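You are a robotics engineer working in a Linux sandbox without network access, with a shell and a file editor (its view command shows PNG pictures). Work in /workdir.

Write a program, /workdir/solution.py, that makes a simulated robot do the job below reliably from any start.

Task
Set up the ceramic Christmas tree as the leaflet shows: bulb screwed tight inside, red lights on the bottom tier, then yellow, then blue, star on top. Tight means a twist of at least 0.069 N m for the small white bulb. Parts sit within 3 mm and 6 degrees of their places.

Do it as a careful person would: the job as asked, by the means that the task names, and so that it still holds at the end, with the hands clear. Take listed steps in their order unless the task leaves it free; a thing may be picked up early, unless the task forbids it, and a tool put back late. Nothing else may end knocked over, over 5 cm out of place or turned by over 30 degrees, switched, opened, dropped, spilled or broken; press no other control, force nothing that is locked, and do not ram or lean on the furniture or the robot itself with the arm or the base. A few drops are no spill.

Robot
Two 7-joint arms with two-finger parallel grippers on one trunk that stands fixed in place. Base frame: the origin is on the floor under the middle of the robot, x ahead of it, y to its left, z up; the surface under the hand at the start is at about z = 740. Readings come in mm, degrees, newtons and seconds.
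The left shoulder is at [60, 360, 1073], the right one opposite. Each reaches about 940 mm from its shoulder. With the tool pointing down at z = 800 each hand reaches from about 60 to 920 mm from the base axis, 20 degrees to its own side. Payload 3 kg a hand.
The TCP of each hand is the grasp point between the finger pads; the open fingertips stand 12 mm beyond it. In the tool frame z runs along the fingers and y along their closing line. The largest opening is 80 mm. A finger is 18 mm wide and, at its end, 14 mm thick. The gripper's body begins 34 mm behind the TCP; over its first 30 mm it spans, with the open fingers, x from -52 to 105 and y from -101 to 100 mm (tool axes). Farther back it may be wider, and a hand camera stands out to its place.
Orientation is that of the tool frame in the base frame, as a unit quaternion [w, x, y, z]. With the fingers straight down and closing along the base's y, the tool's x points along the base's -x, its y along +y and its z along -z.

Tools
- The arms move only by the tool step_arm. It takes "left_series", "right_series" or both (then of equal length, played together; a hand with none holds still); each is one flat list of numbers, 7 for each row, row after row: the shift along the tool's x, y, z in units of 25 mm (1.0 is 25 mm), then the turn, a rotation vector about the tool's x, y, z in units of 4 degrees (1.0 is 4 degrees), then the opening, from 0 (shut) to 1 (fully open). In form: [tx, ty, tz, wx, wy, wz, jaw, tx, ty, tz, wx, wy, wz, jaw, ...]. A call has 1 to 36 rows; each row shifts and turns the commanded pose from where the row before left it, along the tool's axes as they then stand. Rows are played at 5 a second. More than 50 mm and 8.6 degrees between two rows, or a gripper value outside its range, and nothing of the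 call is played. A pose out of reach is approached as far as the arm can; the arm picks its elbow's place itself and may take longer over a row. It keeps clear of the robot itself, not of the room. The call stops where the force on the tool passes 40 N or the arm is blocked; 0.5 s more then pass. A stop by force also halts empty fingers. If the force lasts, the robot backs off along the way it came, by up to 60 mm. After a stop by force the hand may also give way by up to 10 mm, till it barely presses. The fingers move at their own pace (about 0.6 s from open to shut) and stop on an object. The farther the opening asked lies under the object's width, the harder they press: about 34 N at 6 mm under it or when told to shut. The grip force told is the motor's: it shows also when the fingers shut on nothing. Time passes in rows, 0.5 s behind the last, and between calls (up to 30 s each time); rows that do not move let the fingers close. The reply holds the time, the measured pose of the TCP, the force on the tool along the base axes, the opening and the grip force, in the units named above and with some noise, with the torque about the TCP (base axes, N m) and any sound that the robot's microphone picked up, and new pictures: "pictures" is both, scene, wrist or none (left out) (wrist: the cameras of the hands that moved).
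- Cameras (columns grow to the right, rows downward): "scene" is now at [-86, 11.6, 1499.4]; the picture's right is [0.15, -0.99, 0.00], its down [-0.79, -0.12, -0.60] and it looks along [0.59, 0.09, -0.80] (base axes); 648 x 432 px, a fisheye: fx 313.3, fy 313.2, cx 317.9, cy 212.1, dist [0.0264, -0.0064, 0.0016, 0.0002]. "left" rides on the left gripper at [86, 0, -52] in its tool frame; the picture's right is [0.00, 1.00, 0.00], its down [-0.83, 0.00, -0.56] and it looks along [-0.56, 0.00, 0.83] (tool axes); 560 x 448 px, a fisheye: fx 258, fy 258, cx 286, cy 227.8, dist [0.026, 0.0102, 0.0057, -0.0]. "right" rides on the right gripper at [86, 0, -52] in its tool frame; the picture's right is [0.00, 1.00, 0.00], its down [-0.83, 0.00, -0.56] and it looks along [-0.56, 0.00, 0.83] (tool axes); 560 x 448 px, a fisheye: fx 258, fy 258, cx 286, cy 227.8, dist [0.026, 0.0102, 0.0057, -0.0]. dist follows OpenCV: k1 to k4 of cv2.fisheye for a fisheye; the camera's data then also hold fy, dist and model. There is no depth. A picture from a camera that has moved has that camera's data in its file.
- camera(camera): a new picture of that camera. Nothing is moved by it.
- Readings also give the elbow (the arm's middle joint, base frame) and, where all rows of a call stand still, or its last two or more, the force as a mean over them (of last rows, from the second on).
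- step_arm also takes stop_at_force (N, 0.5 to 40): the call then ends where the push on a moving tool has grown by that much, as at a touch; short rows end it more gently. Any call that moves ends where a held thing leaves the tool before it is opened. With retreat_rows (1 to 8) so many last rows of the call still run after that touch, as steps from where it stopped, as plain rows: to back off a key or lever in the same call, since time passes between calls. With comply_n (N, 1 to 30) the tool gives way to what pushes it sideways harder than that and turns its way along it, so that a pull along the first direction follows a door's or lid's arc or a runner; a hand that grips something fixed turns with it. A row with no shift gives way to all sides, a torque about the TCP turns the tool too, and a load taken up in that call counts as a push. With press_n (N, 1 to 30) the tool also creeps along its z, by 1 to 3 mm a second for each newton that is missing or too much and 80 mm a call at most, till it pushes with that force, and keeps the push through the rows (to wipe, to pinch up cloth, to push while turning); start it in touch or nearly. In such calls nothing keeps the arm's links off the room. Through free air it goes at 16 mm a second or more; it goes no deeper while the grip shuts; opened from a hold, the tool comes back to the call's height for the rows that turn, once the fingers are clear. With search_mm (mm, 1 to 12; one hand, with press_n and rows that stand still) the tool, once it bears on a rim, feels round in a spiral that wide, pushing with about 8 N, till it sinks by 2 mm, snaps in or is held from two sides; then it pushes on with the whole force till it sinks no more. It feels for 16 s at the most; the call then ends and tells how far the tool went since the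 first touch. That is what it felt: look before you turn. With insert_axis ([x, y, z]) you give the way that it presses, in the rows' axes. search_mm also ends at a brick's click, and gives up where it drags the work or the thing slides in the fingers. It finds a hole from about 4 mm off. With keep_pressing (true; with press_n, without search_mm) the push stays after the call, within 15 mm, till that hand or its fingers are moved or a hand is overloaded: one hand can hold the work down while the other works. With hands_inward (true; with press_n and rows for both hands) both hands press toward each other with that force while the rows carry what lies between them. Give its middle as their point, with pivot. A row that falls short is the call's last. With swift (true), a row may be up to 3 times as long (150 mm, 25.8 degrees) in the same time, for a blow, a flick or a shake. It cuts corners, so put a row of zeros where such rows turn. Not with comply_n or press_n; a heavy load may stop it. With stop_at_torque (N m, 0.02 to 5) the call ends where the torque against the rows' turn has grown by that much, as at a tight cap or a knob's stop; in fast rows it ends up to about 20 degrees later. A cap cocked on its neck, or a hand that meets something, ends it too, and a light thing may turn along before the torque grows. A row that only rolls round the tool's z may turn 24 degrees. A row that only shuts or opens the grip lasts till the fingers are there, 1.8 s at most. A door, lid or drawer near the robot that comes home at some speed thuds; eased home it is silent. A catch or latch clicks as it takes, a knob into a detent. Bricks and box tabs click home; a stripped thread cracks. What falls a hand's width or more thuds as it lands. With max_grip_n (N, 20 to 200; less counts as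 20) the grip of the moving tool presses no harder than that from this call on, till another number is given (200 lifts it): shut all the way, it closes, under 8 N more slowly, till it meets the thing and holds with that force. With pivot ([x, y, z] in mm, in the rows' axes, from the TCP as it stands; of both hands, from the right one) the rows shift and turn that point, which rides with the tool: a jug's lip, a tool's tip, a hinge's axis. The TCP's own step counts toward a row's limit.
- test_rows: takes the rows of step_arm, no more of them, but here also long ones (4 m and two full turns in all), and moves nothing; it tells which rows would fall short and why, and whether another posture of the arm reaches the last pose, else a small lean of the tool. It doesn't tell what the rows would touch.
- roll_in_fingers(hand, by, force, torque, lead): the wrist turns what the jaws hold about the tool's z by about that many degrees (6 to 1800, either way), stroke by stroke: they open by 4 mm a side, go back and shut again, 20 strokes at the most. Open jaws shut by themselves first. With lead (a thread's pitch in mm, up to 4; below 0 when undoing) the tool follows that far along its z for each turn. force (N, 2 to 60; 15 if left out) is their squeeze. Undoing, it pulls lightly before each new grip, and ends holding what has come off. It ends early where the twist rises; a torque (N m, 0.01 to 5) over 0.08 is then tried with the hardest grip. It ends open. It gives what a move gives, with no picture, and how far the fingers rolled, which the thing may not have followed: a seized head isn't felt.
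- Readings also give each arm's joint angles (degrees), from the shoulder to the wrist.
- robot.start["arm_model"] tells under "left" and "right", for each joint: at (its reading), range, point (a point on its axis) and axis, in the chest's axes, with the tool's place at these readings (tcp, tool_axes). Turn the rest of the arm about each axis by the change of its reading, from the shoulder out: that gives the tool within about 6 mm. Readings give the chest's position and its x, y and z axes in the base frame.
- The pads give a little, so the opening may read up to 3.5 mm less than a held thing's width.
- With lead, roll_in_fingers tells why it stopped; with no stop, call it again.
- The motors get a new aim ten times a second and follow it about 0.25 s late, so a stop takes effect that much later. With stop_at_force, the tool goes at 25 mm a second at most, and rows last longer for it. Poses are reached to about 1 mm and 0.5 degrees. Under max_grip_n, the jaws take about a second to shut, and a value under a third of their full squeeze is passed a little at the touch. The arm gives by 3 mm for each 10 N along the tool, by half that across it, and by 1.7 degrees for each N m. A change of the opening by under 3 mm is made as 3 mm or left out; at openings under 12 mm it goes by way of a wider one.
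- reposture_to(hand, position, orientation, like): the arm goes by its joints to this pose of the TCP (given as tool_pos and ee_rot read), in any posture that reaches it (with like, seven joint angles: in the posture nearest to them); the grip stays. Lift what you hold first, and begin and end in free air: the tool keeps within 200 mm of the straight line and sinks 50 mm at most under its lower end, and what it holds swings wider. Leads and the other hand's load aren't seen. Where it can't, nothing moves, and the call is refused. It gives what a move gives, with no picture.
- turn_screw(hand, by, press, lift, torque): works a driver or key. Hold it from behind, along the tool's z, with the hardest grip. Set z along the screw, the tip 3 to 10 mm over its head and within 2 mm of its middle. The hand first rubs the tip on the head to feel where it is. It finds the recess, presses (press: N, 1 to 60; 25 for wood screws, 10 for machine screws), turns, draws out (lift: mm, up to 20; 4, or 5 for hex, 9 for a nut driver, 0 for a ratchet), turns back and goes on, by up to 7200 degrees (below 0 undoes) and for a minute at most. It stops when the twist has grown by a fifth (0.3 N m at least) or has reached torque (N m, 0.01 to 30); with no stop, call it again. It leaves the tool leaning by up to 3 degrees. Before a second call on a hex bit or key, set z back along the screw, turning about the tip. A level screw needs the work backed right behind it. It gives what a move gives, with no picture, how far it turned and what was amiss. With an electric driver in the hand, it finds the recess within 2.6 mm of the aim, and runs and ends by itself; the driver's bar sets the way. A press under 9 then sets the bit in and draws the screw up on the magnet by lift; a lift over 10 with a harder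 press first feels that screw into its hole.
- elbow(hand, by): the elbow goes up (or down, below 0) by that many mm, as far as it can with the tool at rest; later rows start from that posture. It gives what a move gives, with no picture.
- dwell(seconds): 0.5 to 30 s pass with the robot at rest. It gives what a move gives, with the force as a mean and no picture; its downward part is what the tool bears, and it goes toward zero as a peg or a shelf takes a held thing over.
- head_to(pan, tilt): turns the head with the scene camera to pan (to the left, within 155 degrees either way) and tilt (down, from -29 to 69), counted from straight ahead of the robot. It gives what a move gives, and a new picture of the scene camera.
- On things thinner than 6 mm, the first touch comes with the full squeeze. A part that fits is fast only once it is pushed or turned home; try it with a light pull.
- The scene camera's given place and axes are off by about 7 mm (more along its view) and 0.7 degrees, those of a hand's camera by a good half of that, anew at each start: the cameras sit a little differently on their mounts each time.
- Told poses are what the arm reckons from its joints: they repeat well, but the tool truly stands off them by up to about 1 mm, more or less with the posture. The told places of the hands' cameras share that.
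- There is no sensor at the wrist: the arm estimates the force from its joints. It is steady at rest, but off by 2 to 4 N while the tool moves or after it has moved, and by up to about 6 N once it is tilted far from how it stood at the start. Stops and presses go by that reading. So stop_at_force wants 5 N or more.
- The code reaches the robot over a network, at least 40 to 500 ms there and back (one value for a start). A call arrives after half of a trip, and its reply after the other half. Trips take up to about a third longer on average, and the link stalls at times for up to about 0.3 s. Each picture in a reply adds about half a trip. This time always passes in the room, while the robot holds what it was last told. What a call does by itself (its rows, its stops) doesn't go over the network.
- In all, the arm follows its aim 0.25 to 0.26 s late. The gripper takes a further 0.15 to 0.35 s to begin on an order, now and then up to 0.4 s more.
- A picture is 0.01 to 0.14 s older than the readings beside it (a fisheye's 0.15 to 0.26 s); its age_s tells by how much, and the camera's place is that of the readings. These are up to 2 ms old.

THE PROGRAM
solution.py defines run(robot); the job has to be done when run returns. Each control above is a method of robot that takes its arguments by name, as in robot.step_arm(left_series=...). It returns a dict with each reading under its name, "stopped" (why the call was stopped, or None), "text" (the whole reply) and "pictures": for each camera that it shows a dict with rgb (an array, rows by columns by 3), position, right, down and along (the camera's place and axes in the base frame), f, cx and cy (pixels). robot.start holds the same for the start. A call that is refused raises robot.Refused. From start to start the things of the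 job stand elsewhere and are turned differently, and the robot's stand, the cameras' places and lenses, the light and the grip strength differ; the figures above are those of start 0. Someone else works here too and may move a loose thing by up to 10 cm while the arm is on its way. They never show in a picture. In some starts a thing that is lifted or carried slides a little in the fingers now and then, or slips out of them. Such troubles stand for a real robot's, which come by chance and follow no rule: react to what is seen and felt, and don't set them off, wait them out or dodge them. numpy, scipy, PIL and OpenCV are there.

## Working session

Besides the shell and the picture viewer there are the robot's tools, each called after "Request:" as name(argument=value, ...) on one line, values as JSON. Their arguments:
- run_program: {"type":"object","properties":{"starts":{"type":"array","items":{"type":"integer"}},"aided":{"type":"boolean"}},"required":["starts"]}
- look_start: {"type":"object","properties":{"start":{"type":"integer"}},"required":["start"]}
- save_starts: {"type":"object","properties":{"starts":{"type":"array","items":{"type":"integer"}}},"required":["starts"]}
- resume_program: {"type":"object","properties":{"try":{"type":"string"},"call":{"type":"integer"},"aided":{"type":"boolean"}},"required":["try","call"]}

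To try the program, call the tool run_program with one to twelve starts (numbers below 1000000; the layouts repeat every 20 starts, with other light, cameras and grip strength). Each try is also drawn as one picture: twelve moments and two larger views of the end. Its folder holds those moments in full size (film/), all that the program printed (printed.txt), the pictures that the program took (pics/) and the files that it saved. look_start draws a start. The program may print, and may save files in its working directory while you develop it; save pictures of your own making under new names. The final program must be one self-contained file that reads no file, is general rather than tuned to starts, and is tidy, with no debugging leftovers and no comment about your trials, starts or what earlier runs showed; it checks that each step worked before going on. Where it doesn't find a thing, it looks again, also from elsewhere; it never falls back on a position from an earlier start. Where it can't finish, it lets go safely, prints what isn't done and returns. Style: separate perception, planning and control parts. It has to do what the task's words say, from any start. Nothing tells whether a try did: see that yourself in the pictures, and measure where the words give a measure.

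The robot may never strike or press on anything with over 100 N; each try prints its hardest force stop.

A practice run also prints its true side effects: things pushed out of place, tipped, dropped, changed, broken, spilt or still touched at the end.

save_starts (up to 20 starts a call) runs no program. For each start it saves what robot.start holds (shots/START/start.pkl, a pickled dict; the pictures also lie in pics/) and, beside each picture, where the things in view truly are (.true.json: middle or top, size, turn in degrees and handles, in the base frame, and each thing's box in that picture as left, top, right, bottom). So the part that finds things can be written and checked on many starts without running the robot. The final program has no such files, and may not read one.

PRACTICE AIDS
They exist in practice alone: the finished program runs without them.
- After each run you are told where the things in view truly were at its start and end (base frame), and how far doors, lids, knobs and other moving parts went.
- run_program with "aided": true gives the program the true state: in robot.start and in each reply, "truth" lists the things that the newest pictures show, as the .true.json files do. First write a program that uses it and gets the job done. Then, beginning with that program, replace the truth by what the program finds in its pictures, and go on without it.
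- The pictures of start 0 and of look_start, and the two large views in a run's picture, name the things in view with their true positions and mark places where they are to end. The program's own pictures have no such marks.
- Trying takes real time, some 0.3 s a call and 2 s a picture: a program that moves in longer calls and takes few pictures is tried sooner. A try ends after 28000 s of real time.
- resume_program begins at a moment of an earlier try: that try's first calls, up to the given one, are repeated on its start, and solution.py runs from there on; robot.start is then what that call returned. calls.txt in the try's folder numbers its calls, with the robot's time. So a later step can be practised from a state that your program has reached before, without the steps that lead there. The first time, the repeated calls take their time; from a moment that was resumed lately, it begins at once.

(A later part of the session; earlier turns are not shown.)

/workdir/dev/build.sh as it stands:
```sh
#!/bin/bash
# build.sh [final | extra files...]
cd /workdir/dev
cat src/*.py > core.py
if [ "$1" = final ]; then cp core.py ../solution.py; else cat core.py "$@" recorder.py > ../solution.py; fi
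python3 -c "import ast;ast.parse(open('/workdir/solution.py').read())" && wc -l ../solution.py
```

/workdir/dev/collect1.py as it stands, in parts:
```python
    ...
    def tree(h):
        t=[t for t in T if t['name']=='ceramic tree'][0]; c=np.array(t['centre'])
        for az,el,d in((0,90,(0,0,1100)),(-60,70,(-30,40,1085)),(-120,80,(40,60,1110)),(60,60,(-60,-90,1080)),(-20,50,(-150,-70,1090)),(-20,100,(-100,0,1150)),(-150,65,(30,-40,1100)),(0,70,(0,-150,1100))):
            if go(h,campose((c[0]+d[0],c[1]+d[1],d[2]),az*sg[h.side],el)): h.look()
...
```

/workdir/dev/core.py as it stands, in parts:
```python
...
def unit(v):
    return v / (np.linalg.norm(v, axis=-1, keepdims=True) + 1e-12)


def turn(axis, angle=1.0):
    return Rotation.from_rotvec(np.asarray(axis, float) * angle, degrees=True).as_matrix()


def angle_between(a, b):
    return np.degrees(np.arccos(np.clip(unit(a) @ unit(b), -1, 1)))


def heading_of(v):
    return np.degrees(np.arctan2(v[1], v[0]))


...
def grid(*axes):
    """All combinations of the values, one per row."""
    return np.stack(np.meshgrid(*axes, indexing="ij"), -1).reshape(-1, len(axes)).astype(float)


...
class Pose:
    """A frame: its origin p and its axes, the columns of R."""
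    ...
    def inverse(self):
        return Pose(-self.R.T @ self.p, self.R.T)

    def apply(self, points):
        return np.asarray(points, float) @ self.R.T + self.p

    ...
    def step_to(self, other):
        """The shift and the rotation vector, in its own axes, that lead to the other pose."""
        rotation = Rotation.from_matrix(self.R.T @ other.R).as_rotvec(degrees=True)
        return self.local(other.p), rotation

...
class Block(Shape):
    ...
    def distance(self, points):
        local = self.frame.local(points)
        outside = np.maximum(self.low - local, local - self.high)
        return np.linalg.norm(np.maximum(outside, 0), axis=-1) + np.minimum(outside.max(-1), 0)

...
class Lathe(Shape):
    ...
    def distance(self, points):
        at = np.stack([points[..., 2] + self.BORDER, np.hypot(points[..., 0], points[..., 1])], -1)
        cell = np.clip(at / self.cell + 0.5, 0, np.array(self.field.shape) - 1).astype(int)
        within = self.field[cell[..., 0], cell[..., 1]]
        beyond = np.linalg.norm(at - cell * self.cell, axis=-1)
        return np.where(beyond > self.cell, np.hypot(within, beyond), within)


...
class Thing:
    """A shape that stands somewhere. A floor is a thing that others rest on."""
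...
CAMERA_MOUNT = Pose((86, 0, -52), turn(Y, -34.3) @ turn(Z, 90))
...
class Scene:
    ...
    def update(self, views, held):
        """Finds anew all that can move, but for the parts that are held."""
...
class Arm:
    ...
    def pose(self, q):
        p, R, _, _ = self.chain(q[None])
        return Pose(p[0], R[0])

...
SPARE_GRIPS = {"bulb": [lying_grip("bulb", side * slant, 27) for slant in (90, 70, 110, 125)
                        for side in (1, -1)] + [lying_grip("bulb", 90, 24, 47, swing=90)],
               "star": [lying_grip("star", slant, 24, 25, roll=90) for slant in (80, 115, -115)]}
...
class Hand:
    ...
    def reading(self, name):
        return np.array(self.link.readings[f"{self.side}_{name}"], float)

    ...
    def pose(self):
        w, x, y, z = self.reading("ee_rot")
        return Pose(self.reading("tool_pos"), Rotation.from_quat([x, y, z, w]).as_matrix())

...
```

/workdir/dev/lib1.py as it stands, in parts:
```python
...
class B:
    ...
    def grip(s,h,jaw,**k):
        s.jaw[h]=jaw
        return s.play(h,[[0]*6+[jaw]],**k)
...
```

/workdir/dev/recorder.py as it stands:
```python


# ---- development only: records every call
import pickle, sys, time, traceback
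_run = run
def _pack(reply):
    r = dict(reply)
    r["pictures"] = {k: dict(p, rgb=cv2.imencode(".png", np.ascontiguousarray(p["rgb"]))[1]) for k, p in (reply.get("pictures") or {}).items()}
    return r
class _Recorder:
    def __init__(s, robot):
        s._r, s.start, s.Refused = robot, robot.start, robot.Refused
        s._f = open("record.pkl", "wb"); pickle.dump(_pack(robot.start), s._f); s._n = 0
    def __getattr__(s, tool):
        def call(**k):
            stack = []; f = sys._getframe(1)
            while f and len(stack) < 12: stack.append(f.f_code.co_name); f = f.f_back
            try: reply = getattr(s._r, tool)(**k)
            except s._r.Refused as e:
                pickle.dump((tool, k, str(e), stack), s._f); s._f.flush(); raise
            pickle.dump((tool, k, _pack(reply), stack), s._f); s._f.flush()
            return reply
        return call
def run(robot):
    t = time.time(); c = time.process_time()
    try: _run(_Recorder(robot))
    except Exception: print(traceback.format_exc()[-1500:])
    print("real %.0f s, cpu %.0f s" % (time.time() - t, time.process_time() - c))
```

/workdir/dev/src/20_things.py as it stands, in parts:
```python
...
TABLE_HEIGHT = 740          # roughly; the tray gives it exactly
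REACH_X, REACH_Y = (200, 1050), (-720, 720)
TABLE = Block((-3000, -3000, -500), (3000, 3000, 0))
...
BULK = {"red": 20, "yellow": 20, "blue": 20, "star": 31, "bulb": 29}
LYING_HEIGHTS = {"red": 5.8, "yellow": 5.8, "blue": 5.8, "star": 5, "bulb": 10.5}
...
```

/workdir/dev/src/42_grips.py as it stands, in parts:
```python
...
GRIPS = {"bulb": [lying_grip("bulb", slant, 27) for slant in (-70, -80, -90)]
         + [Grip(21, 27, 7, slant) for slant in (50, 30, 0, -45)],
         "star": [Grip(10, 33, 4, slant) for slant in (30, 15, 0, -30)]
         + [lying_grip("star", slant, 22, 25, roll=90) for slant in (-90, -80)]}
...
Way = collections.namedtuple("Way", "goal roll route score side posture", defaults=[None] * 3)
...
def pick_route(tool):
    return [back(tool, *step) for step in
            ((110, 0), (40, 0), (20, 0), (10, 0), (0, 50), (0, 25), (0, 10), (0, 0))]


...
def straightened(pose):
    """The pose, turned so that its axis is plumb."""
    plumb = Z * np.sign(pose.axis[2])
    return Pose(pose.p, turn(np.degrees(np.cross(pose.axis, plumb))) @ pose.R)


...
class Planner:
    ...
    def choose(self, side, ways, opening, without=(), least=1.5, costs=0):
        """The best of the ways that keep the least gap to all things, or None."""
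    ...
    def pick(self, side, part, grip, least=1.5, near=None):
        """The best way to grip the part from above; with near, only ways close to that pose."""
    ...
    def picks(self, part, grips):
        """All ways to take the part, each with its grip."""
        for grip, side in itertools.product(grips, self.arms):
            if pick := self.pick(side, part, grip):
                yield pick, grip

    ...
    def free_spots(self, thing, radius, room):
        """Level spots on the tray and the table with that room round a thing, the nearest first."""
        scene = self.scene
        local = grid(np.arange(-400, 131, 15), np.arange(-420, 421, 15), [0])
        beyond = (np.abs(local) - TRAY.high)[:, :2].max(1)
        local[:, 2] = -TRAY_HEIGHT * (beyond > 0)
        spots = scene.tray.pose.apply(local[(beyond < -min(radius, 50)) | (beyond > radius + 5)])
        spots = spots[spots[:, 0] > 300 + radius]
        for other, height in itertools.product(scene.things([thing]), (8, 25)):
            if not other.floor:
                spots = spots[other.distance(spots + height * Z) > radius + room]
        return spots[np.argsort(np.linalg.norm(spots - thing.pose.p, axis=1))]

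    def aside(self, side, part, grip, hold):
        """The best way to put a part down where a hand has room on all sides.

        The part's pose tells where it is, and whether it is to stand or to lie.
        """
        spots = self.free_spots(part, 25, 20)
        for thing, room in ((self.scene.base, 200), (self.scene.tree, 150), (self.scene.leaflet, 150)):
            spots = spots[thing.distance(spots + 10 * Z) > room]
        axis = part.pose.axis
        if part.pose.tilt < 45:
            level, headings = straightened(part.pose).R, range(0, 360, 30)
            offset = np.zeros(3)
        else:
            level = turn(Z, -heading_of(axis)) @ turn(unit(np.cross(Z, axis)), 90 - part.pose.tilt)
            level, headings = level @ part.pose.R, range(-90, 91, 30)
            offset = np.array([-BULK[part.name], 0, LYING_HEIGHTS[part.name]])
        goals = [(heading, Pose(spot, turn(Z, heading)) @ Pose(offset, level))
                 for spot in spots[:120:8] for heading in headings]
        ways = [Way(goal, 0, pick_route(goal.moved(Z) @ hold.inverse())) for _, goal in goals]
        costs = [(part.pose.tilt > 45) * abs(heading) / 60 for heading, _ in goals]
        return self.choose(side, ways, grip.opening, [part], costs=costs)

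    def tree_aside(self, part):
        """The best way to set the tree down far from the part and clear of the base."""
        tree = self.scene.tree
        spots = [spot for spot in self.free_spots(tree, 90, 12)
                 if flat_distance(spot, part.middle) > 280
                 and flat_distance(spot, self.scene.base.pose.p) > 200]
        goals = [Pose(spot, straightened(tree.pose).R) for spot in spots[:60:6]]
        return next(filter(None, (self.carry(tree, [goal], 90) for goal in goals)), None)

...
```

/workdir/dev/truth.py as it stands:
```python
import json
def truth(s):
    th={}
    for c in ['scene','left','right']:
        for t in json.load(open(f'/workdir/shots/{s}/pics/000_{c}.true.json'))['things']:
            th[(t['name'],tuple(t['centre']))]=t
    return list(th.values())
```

View /workdir/dev/a.png

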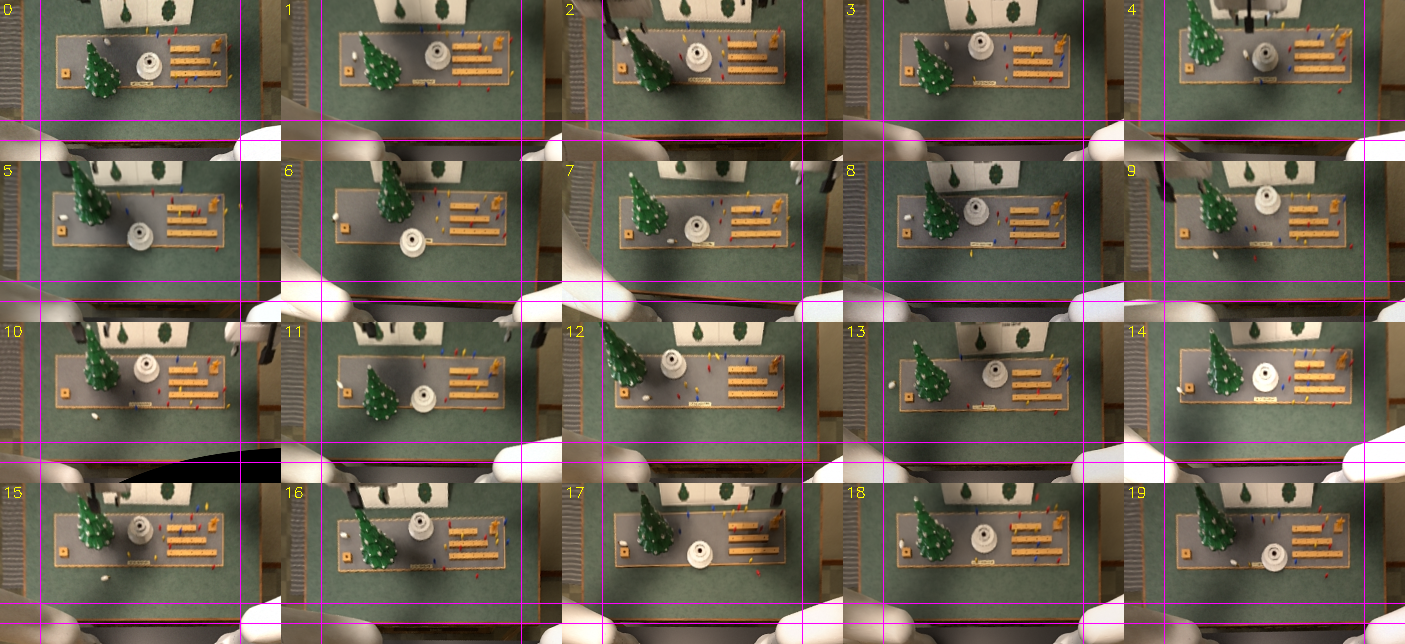

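```bash
cd /workdir/dev; python3 - <<'E'
f='src/42_grips.py'; s=open(f).read()
s=s.replace('''        local = grid(np.arange(-400, 131, 15), np.arange(-420, 421, 15), [0])
''','''        local = grid(np.arange(radius - TABLE_FRONT, 131, 15), np.arange(-420, 421, 15), [0])
''').replace('''        spots = spots[spots[:, 0] > 300 + radius]
''','''        spots = spots[spots[:, 0] > 320]
''')
a=s.index('    def aside('); b=s.index('    def tree_aside')
s=s[:a]+'''    def aside(self, side, part, grip, hold):
        """A way to put a part down where either hand can take it again with the plainest grip.

        The part's pose tells where it is, and whether it is to stand or to lie.
        """
        scene, axis, lying = self.scene, part.pose.axis, part.pose.tilt > 45
        if lying:
            level = turn(Z, -heading_of(axis)) @ turn(unit(np.cross(Z, axis)), 90 - part.pose.tilt)
            resting = Pose((-BULK[part.name], 0, LYING_HEIGHTS[part.name]), level @ part.pose.R)
            headings = np.arange(-105, 106, 15)
        else:
            resting, headings = Pose(R=straightened(part.pose).R), np.arange(0, 360, 30)
        spots = self.free_spots(part, 25, 20)
        for thing, room in ((scene.base, 170), (scene.tree, 130), (scene.leaflet, 130)):
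            spots = spots[thing.distance(spots + 10 * Z) > room]
        best = (-1, None)
        for spot in spots[::max(1, len(spots) // 25)]:
            goals = [Pose(spot, turn(Z, heading)) @ resting for heading in headings]
            ways = [Way(goal, 0, pick_route(goal.moved(Z) @ hold.inverse())) for goal in goals]
            if way := self.choose(side, ways, grip.opening, costs=lying * abs(headings) / 60):
                moved = Thing(part.name, part.shape, way.goal)
                grip_then = next(self.picks(moved, GRIPS[part.name]), (None, grip))[1]
                hands = sum(pick.score > -4 for pick, _ in self.picks(moved, [grip_then]))
                best = max(best, (hands, way), key=lambda pair: pair[0])
                if hands == 2:
                    break
        return best[1]

'''+s[b:]
open(f,'w').write(s)
f='src/20_things.py'; s=open(f).read()
s=s.replace("REACH_X, REACH_Y =","TABLE_FRONT = 350           # how far the table surely extends from the tray's middle to the robot\nREACH_X, REACH_Y =")
open(f,'w').write(s)
E
./build.sh; timeout 500 python3 t_plan.py 3 11 7 2 > o1.txt 2>&1 & timeout 500 python3 t_plan.py 17 18 4 12 > o2.txt 2>&1; wait; cat o1.txt o2.txt | cut -c1-200
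```

```text
2040 ../solution.py
3  buL15(0 ASIDE356) buL0(0,1) rR3(0 ASIDE281) TREEl[263,-40|0] rR0(1,3) rL0(1,3) rR1(0,4) TREEl[0,30|0] rL0(1,2) rR14(0 ASIDE313) TREEl[0,90|0] rL4(1,1) yL0(1,1) yR0(1,1) yL0(0,1) yR0(0,1) bL0(1,0) b
11  buL12(0 ASIDE699) buL0(0,1) TREEl[213,0|0] rL0(0,2) rR1(4,3) rR0(1,2) rR7(0,1) rL1(1,4) yL0(0,1) yR0(0,1) yR0(0,2) yL0(1,2) bR6(4,4) bR7(4,0) bR0(0,3) sR0(0,0) 14s
7  buR15(3 ASIDE354) buL0(0,0) TREEl[241,-40|0] rR1(0,3) rL7(1,0) rR0(0,3) rL0(1,2) rL0(1,3) yL0(1,1) yR0(0,1) yR0(1,2) yL1(0,3) bL7(2,0) bR0(1,2) bL7(1,0) sL0(1,0) 16s
2  buL7(0 ASIDE460) buL0(2,0) rL3(0 ASIDE259) bL2(0 ASIDE426) bL2(0 ASIDE320) TREEl[227,0|0] rL0(1,2) rL7(0,0) rR0(0,3) rR6(4 ASIDE336) rL5(0,6) rL2(3 ASIDE277) rL1(0,3) yL0(2,1) yR1(0,2) yL1(1,2) yR0
17  buL15(3 ASIDE283) buL0(1,1) yR3(0 ASIDE328) TREEl[235,0|0] rL5(0,4) rR0(0,2) rR1(1,4) rR7(2,0) rR1(2,4) yR0(2,1) yR1(0,2) yR0(1,2) yL0(0,2) bL0(0,0) bL0(2,1) bR18(4 ASIDE484) bL4(0,1) sR0(0,0) 17s
18  TREEl[240,0|2] buL0(6,0) bL3(0 ASIDE243) TREEr[273,40|0] rR5(1,5) rR0(0,2) rR0(0,3) rL0(1,2) rR3(4 ASIDE226) rL1(0,4) yR0(1,1) yR0(4,1) yL1(1,2) yR0(0,1) bL0(1,0) bL0(1,1) bL0(0,3) sR0(0,0) 19s
4  buL2(0 ASIDE242) buL0(0,1) TREEl[291,-40|0] rR0(1,2) rR1(0,3) rR1(0,3) rR7(1,0) rL0(0,2) yR0(2,1) yR0(0,2) yR0(1,3) yR3(0 ASIDE324) yL0(0,1) bL0(2,0) bL0(2,1) bR1(0 ASIDE247) bR0(0,0) sR0(0,0) 17s
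12  buL12(0 ASIDE217) buL0(1,1) TREEl[223,0|0] rL0(1,2) rR0(0,3) rR7(0,5) rL1(2,6) TREEl[0,45|0] rL0(1,2) yL4(4,1) yR0(1,1) yL0(1,3) yL1(1,4) bR7(2,1) bL0(0,0) bL0(0,5) TREEl[0,75|0] sR0(0,1) 20s
```

```bash
cd /workdir/dev; cat > devlog.py <<'E'


# ---- development only: log
import functools, time as _time
_LOG = open("log.txt", "w"); _STATE = {"n": 0, "t": 0, "truth": []}
def _log(*a): print("%4d %5.0f" % (_STATE["n"], _STATE["t"]), *a, file=_LOG, flush=True)
def _f(x, d=1): return "(" + ",".join("%.*f" % (d, v) for v in np.ravel(x)) + ")"
def _near(name, p):
    key = {"tree": "ceramic", "base": "base"}.get(name, name)
    c = [t for t in _STATE["truth"] if key in t["name"]]
    if not c: return ""
    t = min(c, key=lambda t: np.linalg.norm(p - t["centre"]))
    return " err%s tt%d" % (_f(p - t["centre"]), t["tilt"])
def _wrap(owner, name, before=None, after=None):
    f = getattr(owner, name) if not isinstance(owner, dict) else owner[name]
    @functools.wraps(f)
    def g(*a, **k):
        m = before(*a, **k) if before else None
        r = f(*a, **k)
        if after: after(r, m, *a, **k)
        return r
    owner.__setitem__(name, g) if isinstance(owner, dict) else setattr(owner, name, g)
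def _count(r, m, s, tool, **k):
    _STATE["n"] += 1; _STATE["t"] = r.get("time", 0)
    if r.get("truth") and r.get("pictures"): _STATE["truth"] = r["truth"]
    if r["stopped"] and "as much as was asked" not in r["stopped"]: _log("   stopped:", r["stopped"][:150])
    if tool == "roll_in_fingers": _log("   roll", r.get("fingers rolled"), r.get("strokes"))
_wrap(Link, "call", after=_count)
_G = globals(); _Q = []
for _n in ("fit_thing", "fit_holes", "fit_hold", "identify"):
    _wrap(_G, _n, after=lambda r, m, *a, **k: _Q.append(r[1]))
_wrap(_G, "fit_mount", after=lambda r, m, *a: _log("mount", _f(np.r_[CAMERA_MOUNT.step_to(r[0])], 2), "q%.2f" % r[1]))
_gi = lambda n, g: (GRIPS[n] + SPARE_GRIPS[n]).index(g)
_wrap(Crew, "take", before=lambda s, p, g: _log("TAKE", p.goal.name, p.side, "g%d" % _gi(p.goal.name, g), _f(p.goal.middle, 0), "t%.0f" % p.goal.pose.tilt, "s%.1f" % p.score))
_wrap(Crew, "insert", before=lambda s, h: _log(" INSERT"))
_wrap(Crew, "put_aside", before=lambda s, h: _log(" ASIDE"))
_wrap(Crew, "screw_bulb", before=lambda s: _log("SCREW"))
_wrap(Crew, "measure_hold", before=lambda s, h: (_log(" STATION"), h.hold)[1], after=lambda r, m, s, h: _log("   hold change", _f(np.r_[m.step_to(h.hold)]), "q%.2f" % max(_Q[-6:])))
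_wrap(Crew, "carry", before=lambda s, t, w, lift, on_base=False: _log("CARRY", t.name, w.side, _f(t.pose.p, 0), _f(w.goal.p, 0), "turn%.0f" % t.pose.step_to(w.goal)[1][2]))
_wrap(Crew, "survey", before=lambda s: _log("SURVEY"), after=lambda r, m, s: _log("   tray", _f(s.scene.tray.pose.p), "tree", _f(s.scene.tree.pose.p), "base", _f(s.scene.base.pose.p), "loose", len(s.scene.loose), "filled", len(s.scene.filled)))
def _chg(tag):
    return dict(before=lambda s, t, v: t.pose, after=lambda r, m, s, t, v: _log("   " + tag, t.name, "d" + _f(t.pose.p - m.p), "t%.1f" % t.pose.tilt, "q%.2f" % _Q[-1] + _near(t.name, t.middle)))
for _n in ("confirm", "refind", "refine"): _wrap(Scene, _n, **_chg(_n))
_wrap(Scene, "accept", after=lambda r, m, s, n, k, v: _log("   accepted", k, "q%.2f" % _Q[-1]))
_wrap(_G, "holds_still", after=lambda r, m, *a: _log("   still", r, "q%.2f" % _Q[-1], _f(_STATE["dh"])))
_wrap(_G, "fit_hold", after=lambda r, m, hs, n, hold, *a: _STATE.update(dh=np.r_[r[0].p - hold.p, angle_between(r[0].axis, hold.axis)]))
_wrap(_G, "tree_in_hand", after=lambda r, m, v, f, hold: _log("   tree in hand", _f(np.r_[hold.step_to(r)]), "q%.2f" % _Q[-1]))
_wrap(Hand, "feel", before=lambda s, *p, **k: s.reading("contact_force"), after=lambda r, m, s, *p, **k: _log("   feel short", _f(s.pose.p - p[-1].p), "dF" + _f(s.reading("contact_force") - m)))
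_wrap(Hand, "grasp", after=lambda r, m, s, t, g, f: _log("   grasp w%.1f" % s.width, "off" + _f(s.hold.apply(g.height * Z) - g.pose.apply(g.height * Z)), "a%.1f" % angle_between(s.hold.axis, g.pose.axis)))
_wrap(Setback, "__init__", before=lambda s, m: _log("!! " + m, "q%.2f" % _Q[-1] if _Q else ""))
E
./build.sh devlog.py
```

```text
2090 ../solution.py
```

Request:
run_program(starts=[20,21], aided=true)

```text
start 20: the program ran to its end; ended at 1300 s after 575 calls; force stops 0; side effects: none; picture: runs/016_start20/film.png
truly, at the start (base frame, mm): tree base middle [552.0, -7.0, 770.0], turned -117.0 degrees; ceramic tree middle [494.0, 219.0, 842.0], turned 27.0 degrees; red peg light middle [476.0, -182.0, 766.0], turned 146.0 degrees; red peg light middle [717.0, -135.0, 766.0], turned -9.0 degrees; red peg light middle [642.0, -395.0, 757.0], turned 80.0 degrees; red peg light middle [665.0, -102.0, 766.0], turned -177.0 degrees; red peg light middle [434.0, -302.0, 757.0], turned 46.0 degrees; yellow peg light middle [494.0, -133.0, 766.0], turned 51.0 degrees; yellow peg light middle [498.0, -396.0, 757.0], turned -76.0 degrees; yellow peg light middle [717.0, 1.0, 766.0], turned -162.0 degrees; yellow peg light middle [552.0, -320.0, 766.0], turned -100.0 degrees; blue peg light middle [456.0, -140.0, 757.0], turned 53.0 degrees; blue peg light middle [701.0, -48.0, 766.0], turned 36.0 degrees; blue peg light middle [487.0, -227.0, 766.0], turned -99.0 degrees; orange star middle [640.0, -330.0, 780.0], turned -90.0 degrees; small white bulb middle [675.0, 197.0, 759.0], turned 1.0 degrees
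truly, at the end (base frame, mm): tree base middle [552.0, -7.0, 770.0], turned -117.0 degrees; ceramic tree middle [494.0, 219.0, 842.0], turned 27.0 degrees; red peg light middle [476.0, -182.0, 766.0], turned 146.0 degrees; red peg light middle [717.0, -135.0, 766.0], turned -9.0 degrees; red peg light middle [642.0, -395.0, 757.0], turned 80.0 degrees; red peg light middle [665.0, -102.0, 766.0], turned -177.0 degrees; red peg light middle [434.0, -302.0, 757.0], turned 46.0 degrees; yellow peg light middle [494.0, -133.0, 766.0], turned 51.0 degrees; yellow peg light middle [498.0, -396.0, 757.0], turned -76.0 degrees; yellow peg light middle [717.0, 1.0, 766.0], turned -162.0 degrees; yellow peg light middle [552.0, -320.0, 766.0], turned -100.0 degrees; blue peg light middle [456.0, -140.0, 757.0], turned 53.0 degrees; blue peg light middle [701.0, -48.0, 766.0], turned 36.0 degrees; blue peg light middle [487.0, -227.0, 766.0], turned -99.0 degrees; orange star middle [640.0, -330.0, 780.0], turned -90.0 degrees; small white bulb middle [675.0, 197.0, 759.0], turned 1.0 degrees
Looking again: the bulb part has moved.
Looking again: the bulb part has moved.
Looking again: the bulb part has moved.
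Looking again: the bulb part has moved.
Looking again: the bulb part has moved.
Looking again: the bulb part has moved.
Looking again: the bulb part has moved.
Looking again: the bulb part has moved.
Looking again: the bulb part has moved.
Looking again: the bulb part has moved.
Looking again: the bulb part has moved.
Looking again: the bulb part has moved.
Looking again: the bulb part has moved.
Looking again: the bulb part has moved.
Looking again: the bulb part has moved.
Not done: bulb, tree, red, yellow, blue, star
real 1705 s, cpu 301 s

start 21: the program ran to its end; ended at 1484 s after 644 calls; force stops 0; side effects: none; picture: runs/016_start21/film.png
truly, at the start (base frame, mm): tree base middle [591.0, 110.0, 770.0], turned 80.0 degrees; ceramic tree middle [519.0, 379.0, 842.0], turned -101.0 degrees; red peg light middle [730.0, 104.0, 757.0], turned 73.0 degrees; red peg light middle [613.0, -93.0, 766.0], turned 94.0 degrees; red peg light middle [656.0, -239.0, 766.0], turned -95.0 degrees; red peg light middle [462.0, 4.0, 755.0], turned -100.0 degrees; red peg light middle [430.0, -135.0, 757.0], turned -23.0 degrees; yellow peg light middle [690.0, 65.0, 766.0], turned -23.0 degrees; yellow peg light middle [613.0, -121.0, 766.0], turned -39.0 degrees; yellow peg light middle [668.0, -89.0, 766.0], turned -38.0 degrees; yellow peg light middle [505.0, -248.0, 757.0], turned -120.0 degrees; blue peg light middle [692.0, -10.0, 766.0], turned -8.0 degrees; blue peg light middle [709.0, 186.0, 766.0], turned 170.0 degrees; blue peg light middle [455.0, 166.0, 757.0], turned 128.0 degrees; orange star middle [640.0, -180.0, 780.0], turned -90.0 degrees; small white bulb middle [591.0, 516.0, 759.0], turned 87.0 degrees
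truly, at the end (base frame, mm): tree base middle [591.0, 110.0, 770.0], turned 80.0 degrees; ceramic tree middle [519.0, 379.0, 842.0], turned -101.0 degrees; red peg light middle [730.0, 104.0, 757.0], turned 73.0 degrees; red peg light middle [613.0, -93.0, 766.0], turned 94.0 degrees; red peg light middle [656.0, -239.0, 766.0], turned -95.0 degrees; red peg light middle [462.0, 4.0, 755.0], turned -100.0 degrees; red peg light middle [430.0, -135.0, 757.0], turned -23.0 degrees; yellow peg light middle [690.0, 65.0, 766.0], turned -23.0 degrees; yellow peg light middle [613.0, -121.0, 766.0], turned -39.0 degrees; yellow peg light middle [668.0, -89.0, 766.0], turned -38.0 degrees; yellow peg light middle [505.0, -248.0, 757.0], turned -120.0 degrees; blue peg light middle [692.0, -10.0, 766.0], turned -8.0 degrees; blue peg light middle [709.0, 186.0, 766.0], turned 170.0 degrees; blue peg light middle [455.0, 166.0, 757.0], turned 128.0 degrees; orange star middle [640.0, -180.0, 780.0], turned -90.0 degrees; small white bulb middle [591.0, 516.0, 759.0], turned 87.0 degrees
Looking again: the bulb part has moved.
Looking again: the bulb part has moved.
Looking again: the bulb part has moved.
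Looking again: the bulb part has moved.
Looking again: the bulb part has moved.
Looking again: the bulb part has moved.
Looking again: the bulb part has moved.
Looking again: the bulb part has moved.
Looking again: the bulb part has moved.
Looking again: the bulb part has moved.
Looking again: the bulb part has moved.
Looking again: the bulb part has moved.
Looking again: the bulb part has moved.
Looking again: the bulb part has moved.
Looking again: the bulb part has moved.
Not done: bulb, tree, red, yellow, blue, star
real 1939 s, cpu 308 s
```

```bash
cd /workdir; head -22 runs/016_start20/log.txt; head -14 runs/016_start21/log.txt; ls runs/016_start20 | head -20; du -sh runs/016_start20
```

```text
  11    18 mount (-1.08,-0.49,-5.18,-0.05,0.02,0.47) q0.95
  19    32 mount (-1.67,-1.33,-5.03,0.05,-0.20,-0.11) q0.99
  20    36 SURVEY
  44    75    tray (589.2,28.7,749.9) tree (492.2,220.8,748.8) base (551.1,-7.6,749.2) loose 14 filled 0
  44    75 TAKE bulb right g0 (674,196,760) t85 s-0.4
  48   111    confirm bulb d(0.1,-2.1,1.0) t86.8 q1.00 err(-0.9,-3.2,1.7) tt90
  49   112    refind bulb d(1.1,1.1,-1.2) t88.8 q0.73 err(0.2,-2.1,-0.3) tt90
  51   116    feel short (0.5,0.1,0.6) dF(-2.0,2.6,-1.9)
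  52   117 !! the bulb part has moved q0.77
  54   121    feel short (0.0,0.4,-1.3) dF(-0.3,-0.3,-1.6)
  57   127 SURVEY
  81   167    tray (589.2,28.7,749.9) tree (492.1,220.7,748.9) base (551.3,-7.7,749.0) loose 14 filled 0
  81   167 TAKE bulb right g0 (674,196,760) t85 s-0.4
  85   194    confirm bulb d(0.2,-2.3,0.9) t86.4 q0.98 err(-0.6,-3.5,1.5) tt90
  86   196    refind bulb d(0.8,0.8,-0.7) t88.3 q0.73 err(0.1,-2.6,0.0) tt90
  88   200    feel short (0.4,-0.1,-0.3) dF(-1.1,-1.0,2.8)
  89   201 !! the bulb part has moved q0.73
  91   205    feel short (0.1,0.2,-1.0) dF(1.5,2.6,-2.3)
  94   211 SURVEY
 118   253    tray (589.2,28.7,749.9) tree (492.0,220.3,748.3) base (551.1,-8.0,749.2) loose 14 filled 0
 118   253 TAKE bulb right g0 (674,196,760) t85 s-0.4
 122   282    confirm bulb d(-0.4,-1.5,0.7) t86.2 q0.96 err(-1.1,-3.0,1.4) tt90
  11    17 mount (0.36,-0.35,2.29,0.33,-0.11,-0.28) q0.79
  19    30 mount (-1.34,0.15,3.00,-0.16,-0.16,0.30) q0.99
  20    34 SURVEY
  44    74    tray (590.5,179.6,749.9) tree (520.3,379.3,748.4) base (591.2,110.2,749.0) loose 14 filled 0
  44    74 TAKE bulb left g0 (591,516,763) t87 s-0.4
  48   106    confirm bulb d(3.0,1.3,-0.3) t86.7 q0.92 err(3.1,0.1,3.7) tt90
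  49   108    refind bulb d(-2.5,0.1,-2.0) t89.5 q0.78 err(0.7,0.1,0.5) tt90
  51   111    feel short (-0.8,0.2,-0.0) dF(0.3,1.5,0.6)
  52   112 !! the bulb part has moved q0.83
  54   116    feel short (0.1,0.1,0.1) dF(0.3,-2.2,-0.8)
  56   122 SURVEY
  80   162    tray (590.5,179.6,749.9) tree (520.1,379.4,748.7) base (591.0,110.1,749.1) loose 14 filled 0
  80   162 TAKE bulb left g0 (591,515,764) t86 s-0.4
  84   188    confirm bulb d(3.8,1.2,-0.1) t87.0 q0.92 err(3.7,-0.1,4.1) tt90
calls.txt
film
film.png
log.txt
pics
printed.txt
record.pkl
solution.py
113M	runs/016_start20
```

```bash
cd /workdir; df -h . | tail -1; ls; ls dev dev/src runs; wc -l dev/src/*; cat dev/build.sh; cat dev/devlog.py; cat dev/recorder.py; cat dev/rec.py
```

```text
/dev/vda        252G  2.5G   79G   4% /
dev
pics
runs
shots
solution.py
start0
dev:
a.png
b.png
ba0.pkl
ba0.py
ba1.pkl
ba1.py
ba2.pkl
ba2.py
build.sh
c.png
cal2.pkl
cal2.py
cam.py
col1.py
collect1.py
core.py
d1.py
d2.py
d3.py
d4.py
d5.py
d6.py
d7.py
devlog.py
fing0.py
fing1.pkl
fing1.py
fing2.pkl
fing2.py
geo0.py
geo1.py
kin.py
leaf0.py
leaf1.py
lib0.py
lib1.py
o1.txt
o2.txt
rec.py
recorder.py
scene_0.pkl
scene_1.pkl
scene_10.pkl
scene_11.pkl
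scene_12.pkl
scene_13.pkl
scene_14.pkl
scene_16.pkl
scene_17.pkl
scene_2.pkl
scene_3.pkl
scene_6.pkl
sheet.py
sheet_left_0.jpg
sheet_left_18.jpg
sheet_left_9.jpg
sheet_right_0.jpg
sheet_right_18.jpg
sheet_right_9.jpg
sheet_scene_0.jpg
sheet_scene_18.jpg
sheet_scene_9.jpg
shp0.py
shp1.py
shp2.py
shp3.py
src
summ.py
synth.py
t_mount.py
t_parts.py
t_plan.py
t_scene.py
t_surv.py
truth.py
v1.py

dev/src:
00_head.py
10_geometry.py
20_things.py
30_perception.py
32_finding.py
40_planning.py
42_grips.py
50_control.py
55_skills.py
60_job.py

runs:
002_start1
003_start0
004_start0
005_start0
006_start0
007_start0
008_start0
009_start0
010_start0
011_start0
012_start0
013_start0
013_start11
013_start14
013_start17
013_start6
014_start20
014_start21
015_start22
015_start23
015_start26
015_start30
015_start31
015_start32
015_start33
015_start34
015_start36
015_start37
016_start20
016_start21
   19 dev/src/00_head.py
  204 dev/src/10_geometry.py
  123 dev/src/20_things.py
  236 dev/src/30_perception.py
  399 dev/src/32_finding.py
  199 dev/src/40_planning.py
  266 dev/src/42_grips.py
  136 dev/src/50_control.py
  292 dev/src/55_skills.py
  138 dev/src/60_job.py
 2012 total
#!/bin/bash
# build.sh [final | extra files...]
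cd /workdir/dev
cat src/*.py > core.py
if [ "$1" = final ]; then cp core.py ../solution.py; else cat core.py "$@" recorder.py > ../solution.py; fi
python3 -c "import ast;ast.parse(open('/workdir/solution.py').read())" && wc -l ../solution.py


# ---- development only: log
import functools, time as _time
_LOG = open("log.txt", "w"); _STATE = {"n": 0, "t": 0, "truth": []}
def _log(*a): print("%4d %5.0f" % (_STATE["n"], _STATE["t"]), *a, file=_LOG, flush=True)
def _f(x, d=1): return "(" + ",".join("%.*f" % (d, v) for v in np.ravel(x)) + ")"
def _near(name, p):
    key = {"tree": "ceramic", "base": "base"}.get(name, name)
    c = [t for t in _STATE["truth"] if key in t["name"]]
    if not c: return ""
    t = min(c, key=lambda t: np.linalg.norm(p - t["centre"]))
    return " err%s tt%d" % (_f(p - t["centre"]), t["tilt"])
def _wrap(owner, name, before=None, after=None):
    f = getattr(owner, name) if not isinstance(owner, dict) else owner[name]
    @functools.wraps(f)
    def g(*a, **k):
        m = before(*a, **k) if before else None
        r = f(*a, **k)
        if after: after(r, m, *a, **k)
        return r
    owner.__setitem__(name, g) if isinstance(owner, dict) else setattr(owner, name, g)
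def _count(r, m, s, tool, **k):
    _STATE["n"] += 1; _STATE["t"] = r.get("time", 0)
    if r.get("truth") and r.get("pictures"): _STATE["truth"] = r["truth"]
    if r["stopped"] and "as much as was asked" not in r["stopped"]: _log("   stopped:", r["stopped"][:150])
    if tool == "roll_in_fingers": _log("   roll", r.get("fingers rolled"), r.get("strokes"))
_wrap(Link, "call", after=_count)
_G = globals(); _Q = []
for _n in ("fit_thing", "fit_holes", "fit_hold", "identify"):
    _wrap(_G, _n, after=lambda r, m, *a, **k: _Q.append(r[1]))
_wrap(_G, "fit_mount", after=lambda r, m, *a: _log("mount", _f(np.r_[CAMERA_MOUNT.step_to(r[0])], 2), "q%.2f" % r[1]))
_gi = lambda n, g: (GRIPS[n] + SPARE_GRIPS[n]).index(g)
_wrap(Crew, "take", before=lambda s, p, g: _log("TAKE", p.goal.name, p.side, "g%d" % _gi(p.goal.name, g), _f(p.goal.middle, 0), "t%.0f" % p.goal.pose.tilt, "s%.1f" % p.score))
_wrap(Crew, "insert", before=lambda s, h: _log(" INSERT"))
_wrap(Crew, "put_aside", before=lambda s, h: _log(" ASIDE"))
_wrap(Crew, "screw_bulb", before=lambda s: _log("SCREW"))
_wrap(Crew, "measure_hold", before=lambda s, h: (_log(" STATION"), h.hold)[1], after=lambda r, m, s, h: _log("   hold change", _f(np.r_[m.step_to(h.hold)]), "q%.2f" % max(_Q[-6:])))
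_wrap(Crew, "carry", before=lambda s, t, w, lift, on_base=False: _log("CARRY", t.name, w.side, _f(t.pose.p, 0), _f(w.goal.p, 0), "turn%.0f" % t.pose.step_to(w.goal)[1][2]))
_wrap(Crew, "survey", before=lambda s: _log("SURVEY"), after=lambda r, m, s: _log("   tray", _f(s.scene.tray.pose.p), "tree", _f(s.scene.tree.pose.p), "base", _f(s.scene.base.pose.p), "loose", len(s.scene.loose), "filled", len(s.scene.filled)))
def _chg(tag):
    return dict(before=lambda s, t, v: t.pose, after=lambda r, m, s, t, v: _log("   " + tag, t.name, "d" + _f(t.pose.p - m.p), "t%.1f" % t.pose.tilt, "q%.2f" % _Q[-1] + _near(t.name, t.middle)))
for _n in ("confirm", "refind", "refine"): _wrap(Scene, _n, **_chg(_n))
_wrap(Scene, "accept", after=lambda r, m, s, n, k, v: _log("   accepted", k, "q%.2f" % _Q[-1]))
_wrap(_G, "holds_still", after=lambda r, m, *a: _log("   still", r, "q%.2f" % _Q[-1], _f(_STATE["dh"])))
_wrap(_G, "fit_hold", after=lambda r, m, hs, n, hold, *a: _STATE.update(dh=np.r_[r[0].p - hold.p, angle_between(r[0].axis, hold.axis)]))
_wrap(_G, "tree_in_hand", after=lambda r, m, v, f, hold: _log("   tree in hand", _f(np.r_[hold.step_to(r)]), "q%.2f" % _Q[-1]))
_wrap(Hand, "feel", before=lambda s, *p, **k: s.reading("contact_force"), after=lambda r, m, s, *p, **k: _log("   feel short", _f(s.pose.p - p[-1].p), "dF" + _f(s.reading("contact_force") - m)))
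_wrap(Hand, "grasp", after=lambda r, m, s, t, g, f: _log("   grasp w%.1f" % s.width, "off" + _f(s.hold.apply(g.height * Z) - g.pose.apply(g.height * Z)), "a%.1f" % angle_between(s.hold.axis, g.pose.axis)))
_wrap(Setback, "__init__", before=lambda s, m: _log("!! " + m, "q%.2f" % _Q[-1] if _Q else ""))


# ---- development only: records every call
import pickle, sys, time, traceback
_run = run
def _pack(reply):
    r = dict(reply)
    r["pictures"] = {k: dict(p, rgb=cv2.imencode(".png", np.ascontiguousarray(p["rgb"]))[1]) for k, p in (reply.get("pictures") or {}).items()}
    return r
class _Recorder:
    def __init__(s, robot):
        s._r, s.start, s.Refused = robot, robot.start, robot.Refused
        s._f = open("record.pkl", "wb"); pickle.dump(_pack(robot.start), s._f); s._n = 0
    def __getattr__(s, tool):
        def call(**k):
            stack = []; f = sys._getframe(1)
            while f and len(stack) < 12: stack.append(f.f_code.co_name); f = f.f_back
            try: reply = getattr(s._r, tool)(**k)
            except s._r.Refused as e:
                pickle.dump((tool, k, str(e), stack), s._f); s._f.flush(); raise
            pickle.dump((tool, k, _pack(reply), stack), s._f); s._f.flush()
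            return reply
        return call
def run(robot):
    t = time.time(); c = time.process_time()
    try: _run(_Recorder(robot))
    except Exception: print(traceback.format_exc()[-1500:])
    print("real %.0f s, cpu %.0f s" % (time.time() - t, time.process_time() - c))
import pickle,cv2,numpy as np,sys
sys.path.insert(0,'/workdir/dev')
np.set_printoptions(suppress=True,linewidth=200)
def unpack(r):
    if isinstance(r,str): return r
    r=dict(r); r['pictures']={k:dict(p,rgb=cv2.imdecode(p['rgb'],1)) for k,p in r['pictures'].items()}; return r
def load(run):
    f=open(f'/workdir/runs/{run}/record.pkl','rb'); start=pickle.load(f); L=[]
    while True:
        try: L.append(pickle.load(f))
        except Exception: break
    return start,L
def toolpose(C,r,h):
    w,x,y,z=r[h+'_ee_rot']; return C.Pose(r[h+'_tool_pos'],C.Rotation.from_quat([x,y,z,w]).as_matrix())
def views(C,L,where,hand=None,mounts=None):
    out=[]
    for i,(tool,k,r,stack) in enumerate(L):
        if isinstance(r,str) or where not in stack or not r['pictures']: continue
        r=unpack(r)
        for h,p in r['pictures'].items():
            if h=='scene' or (hand and h!=hand): continue
            v=C.View(p,toolpose(C,r,h),mounts[h] if mounts else C.CAMERA_MOUNT,r[h+'_grip_width']); v.side=h; v.call=i+1; v.reply=r; out.append(v)
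    return out
import glob,json
from truth import truth
RUNS=sorted(p.split('/')[-1] for p in glob.glob('/workdir/runs/01[45]_start*'))
def short(n):
    for k in('red','yellow','blue','star','bulb','base','tree'):
        if k in n: return k
    return n
def mounts_of(C,run):
    m,ds=pickle.load(open('/workdir/dev/fing2.pkl','rb'))
    return {h:C.CAMERA_MOUNT.stepped(ds[run,h][:3],ds[run,h][3:6]) for h in('left','right')}
def stnum(run): return int(run.split('start')[1])
```

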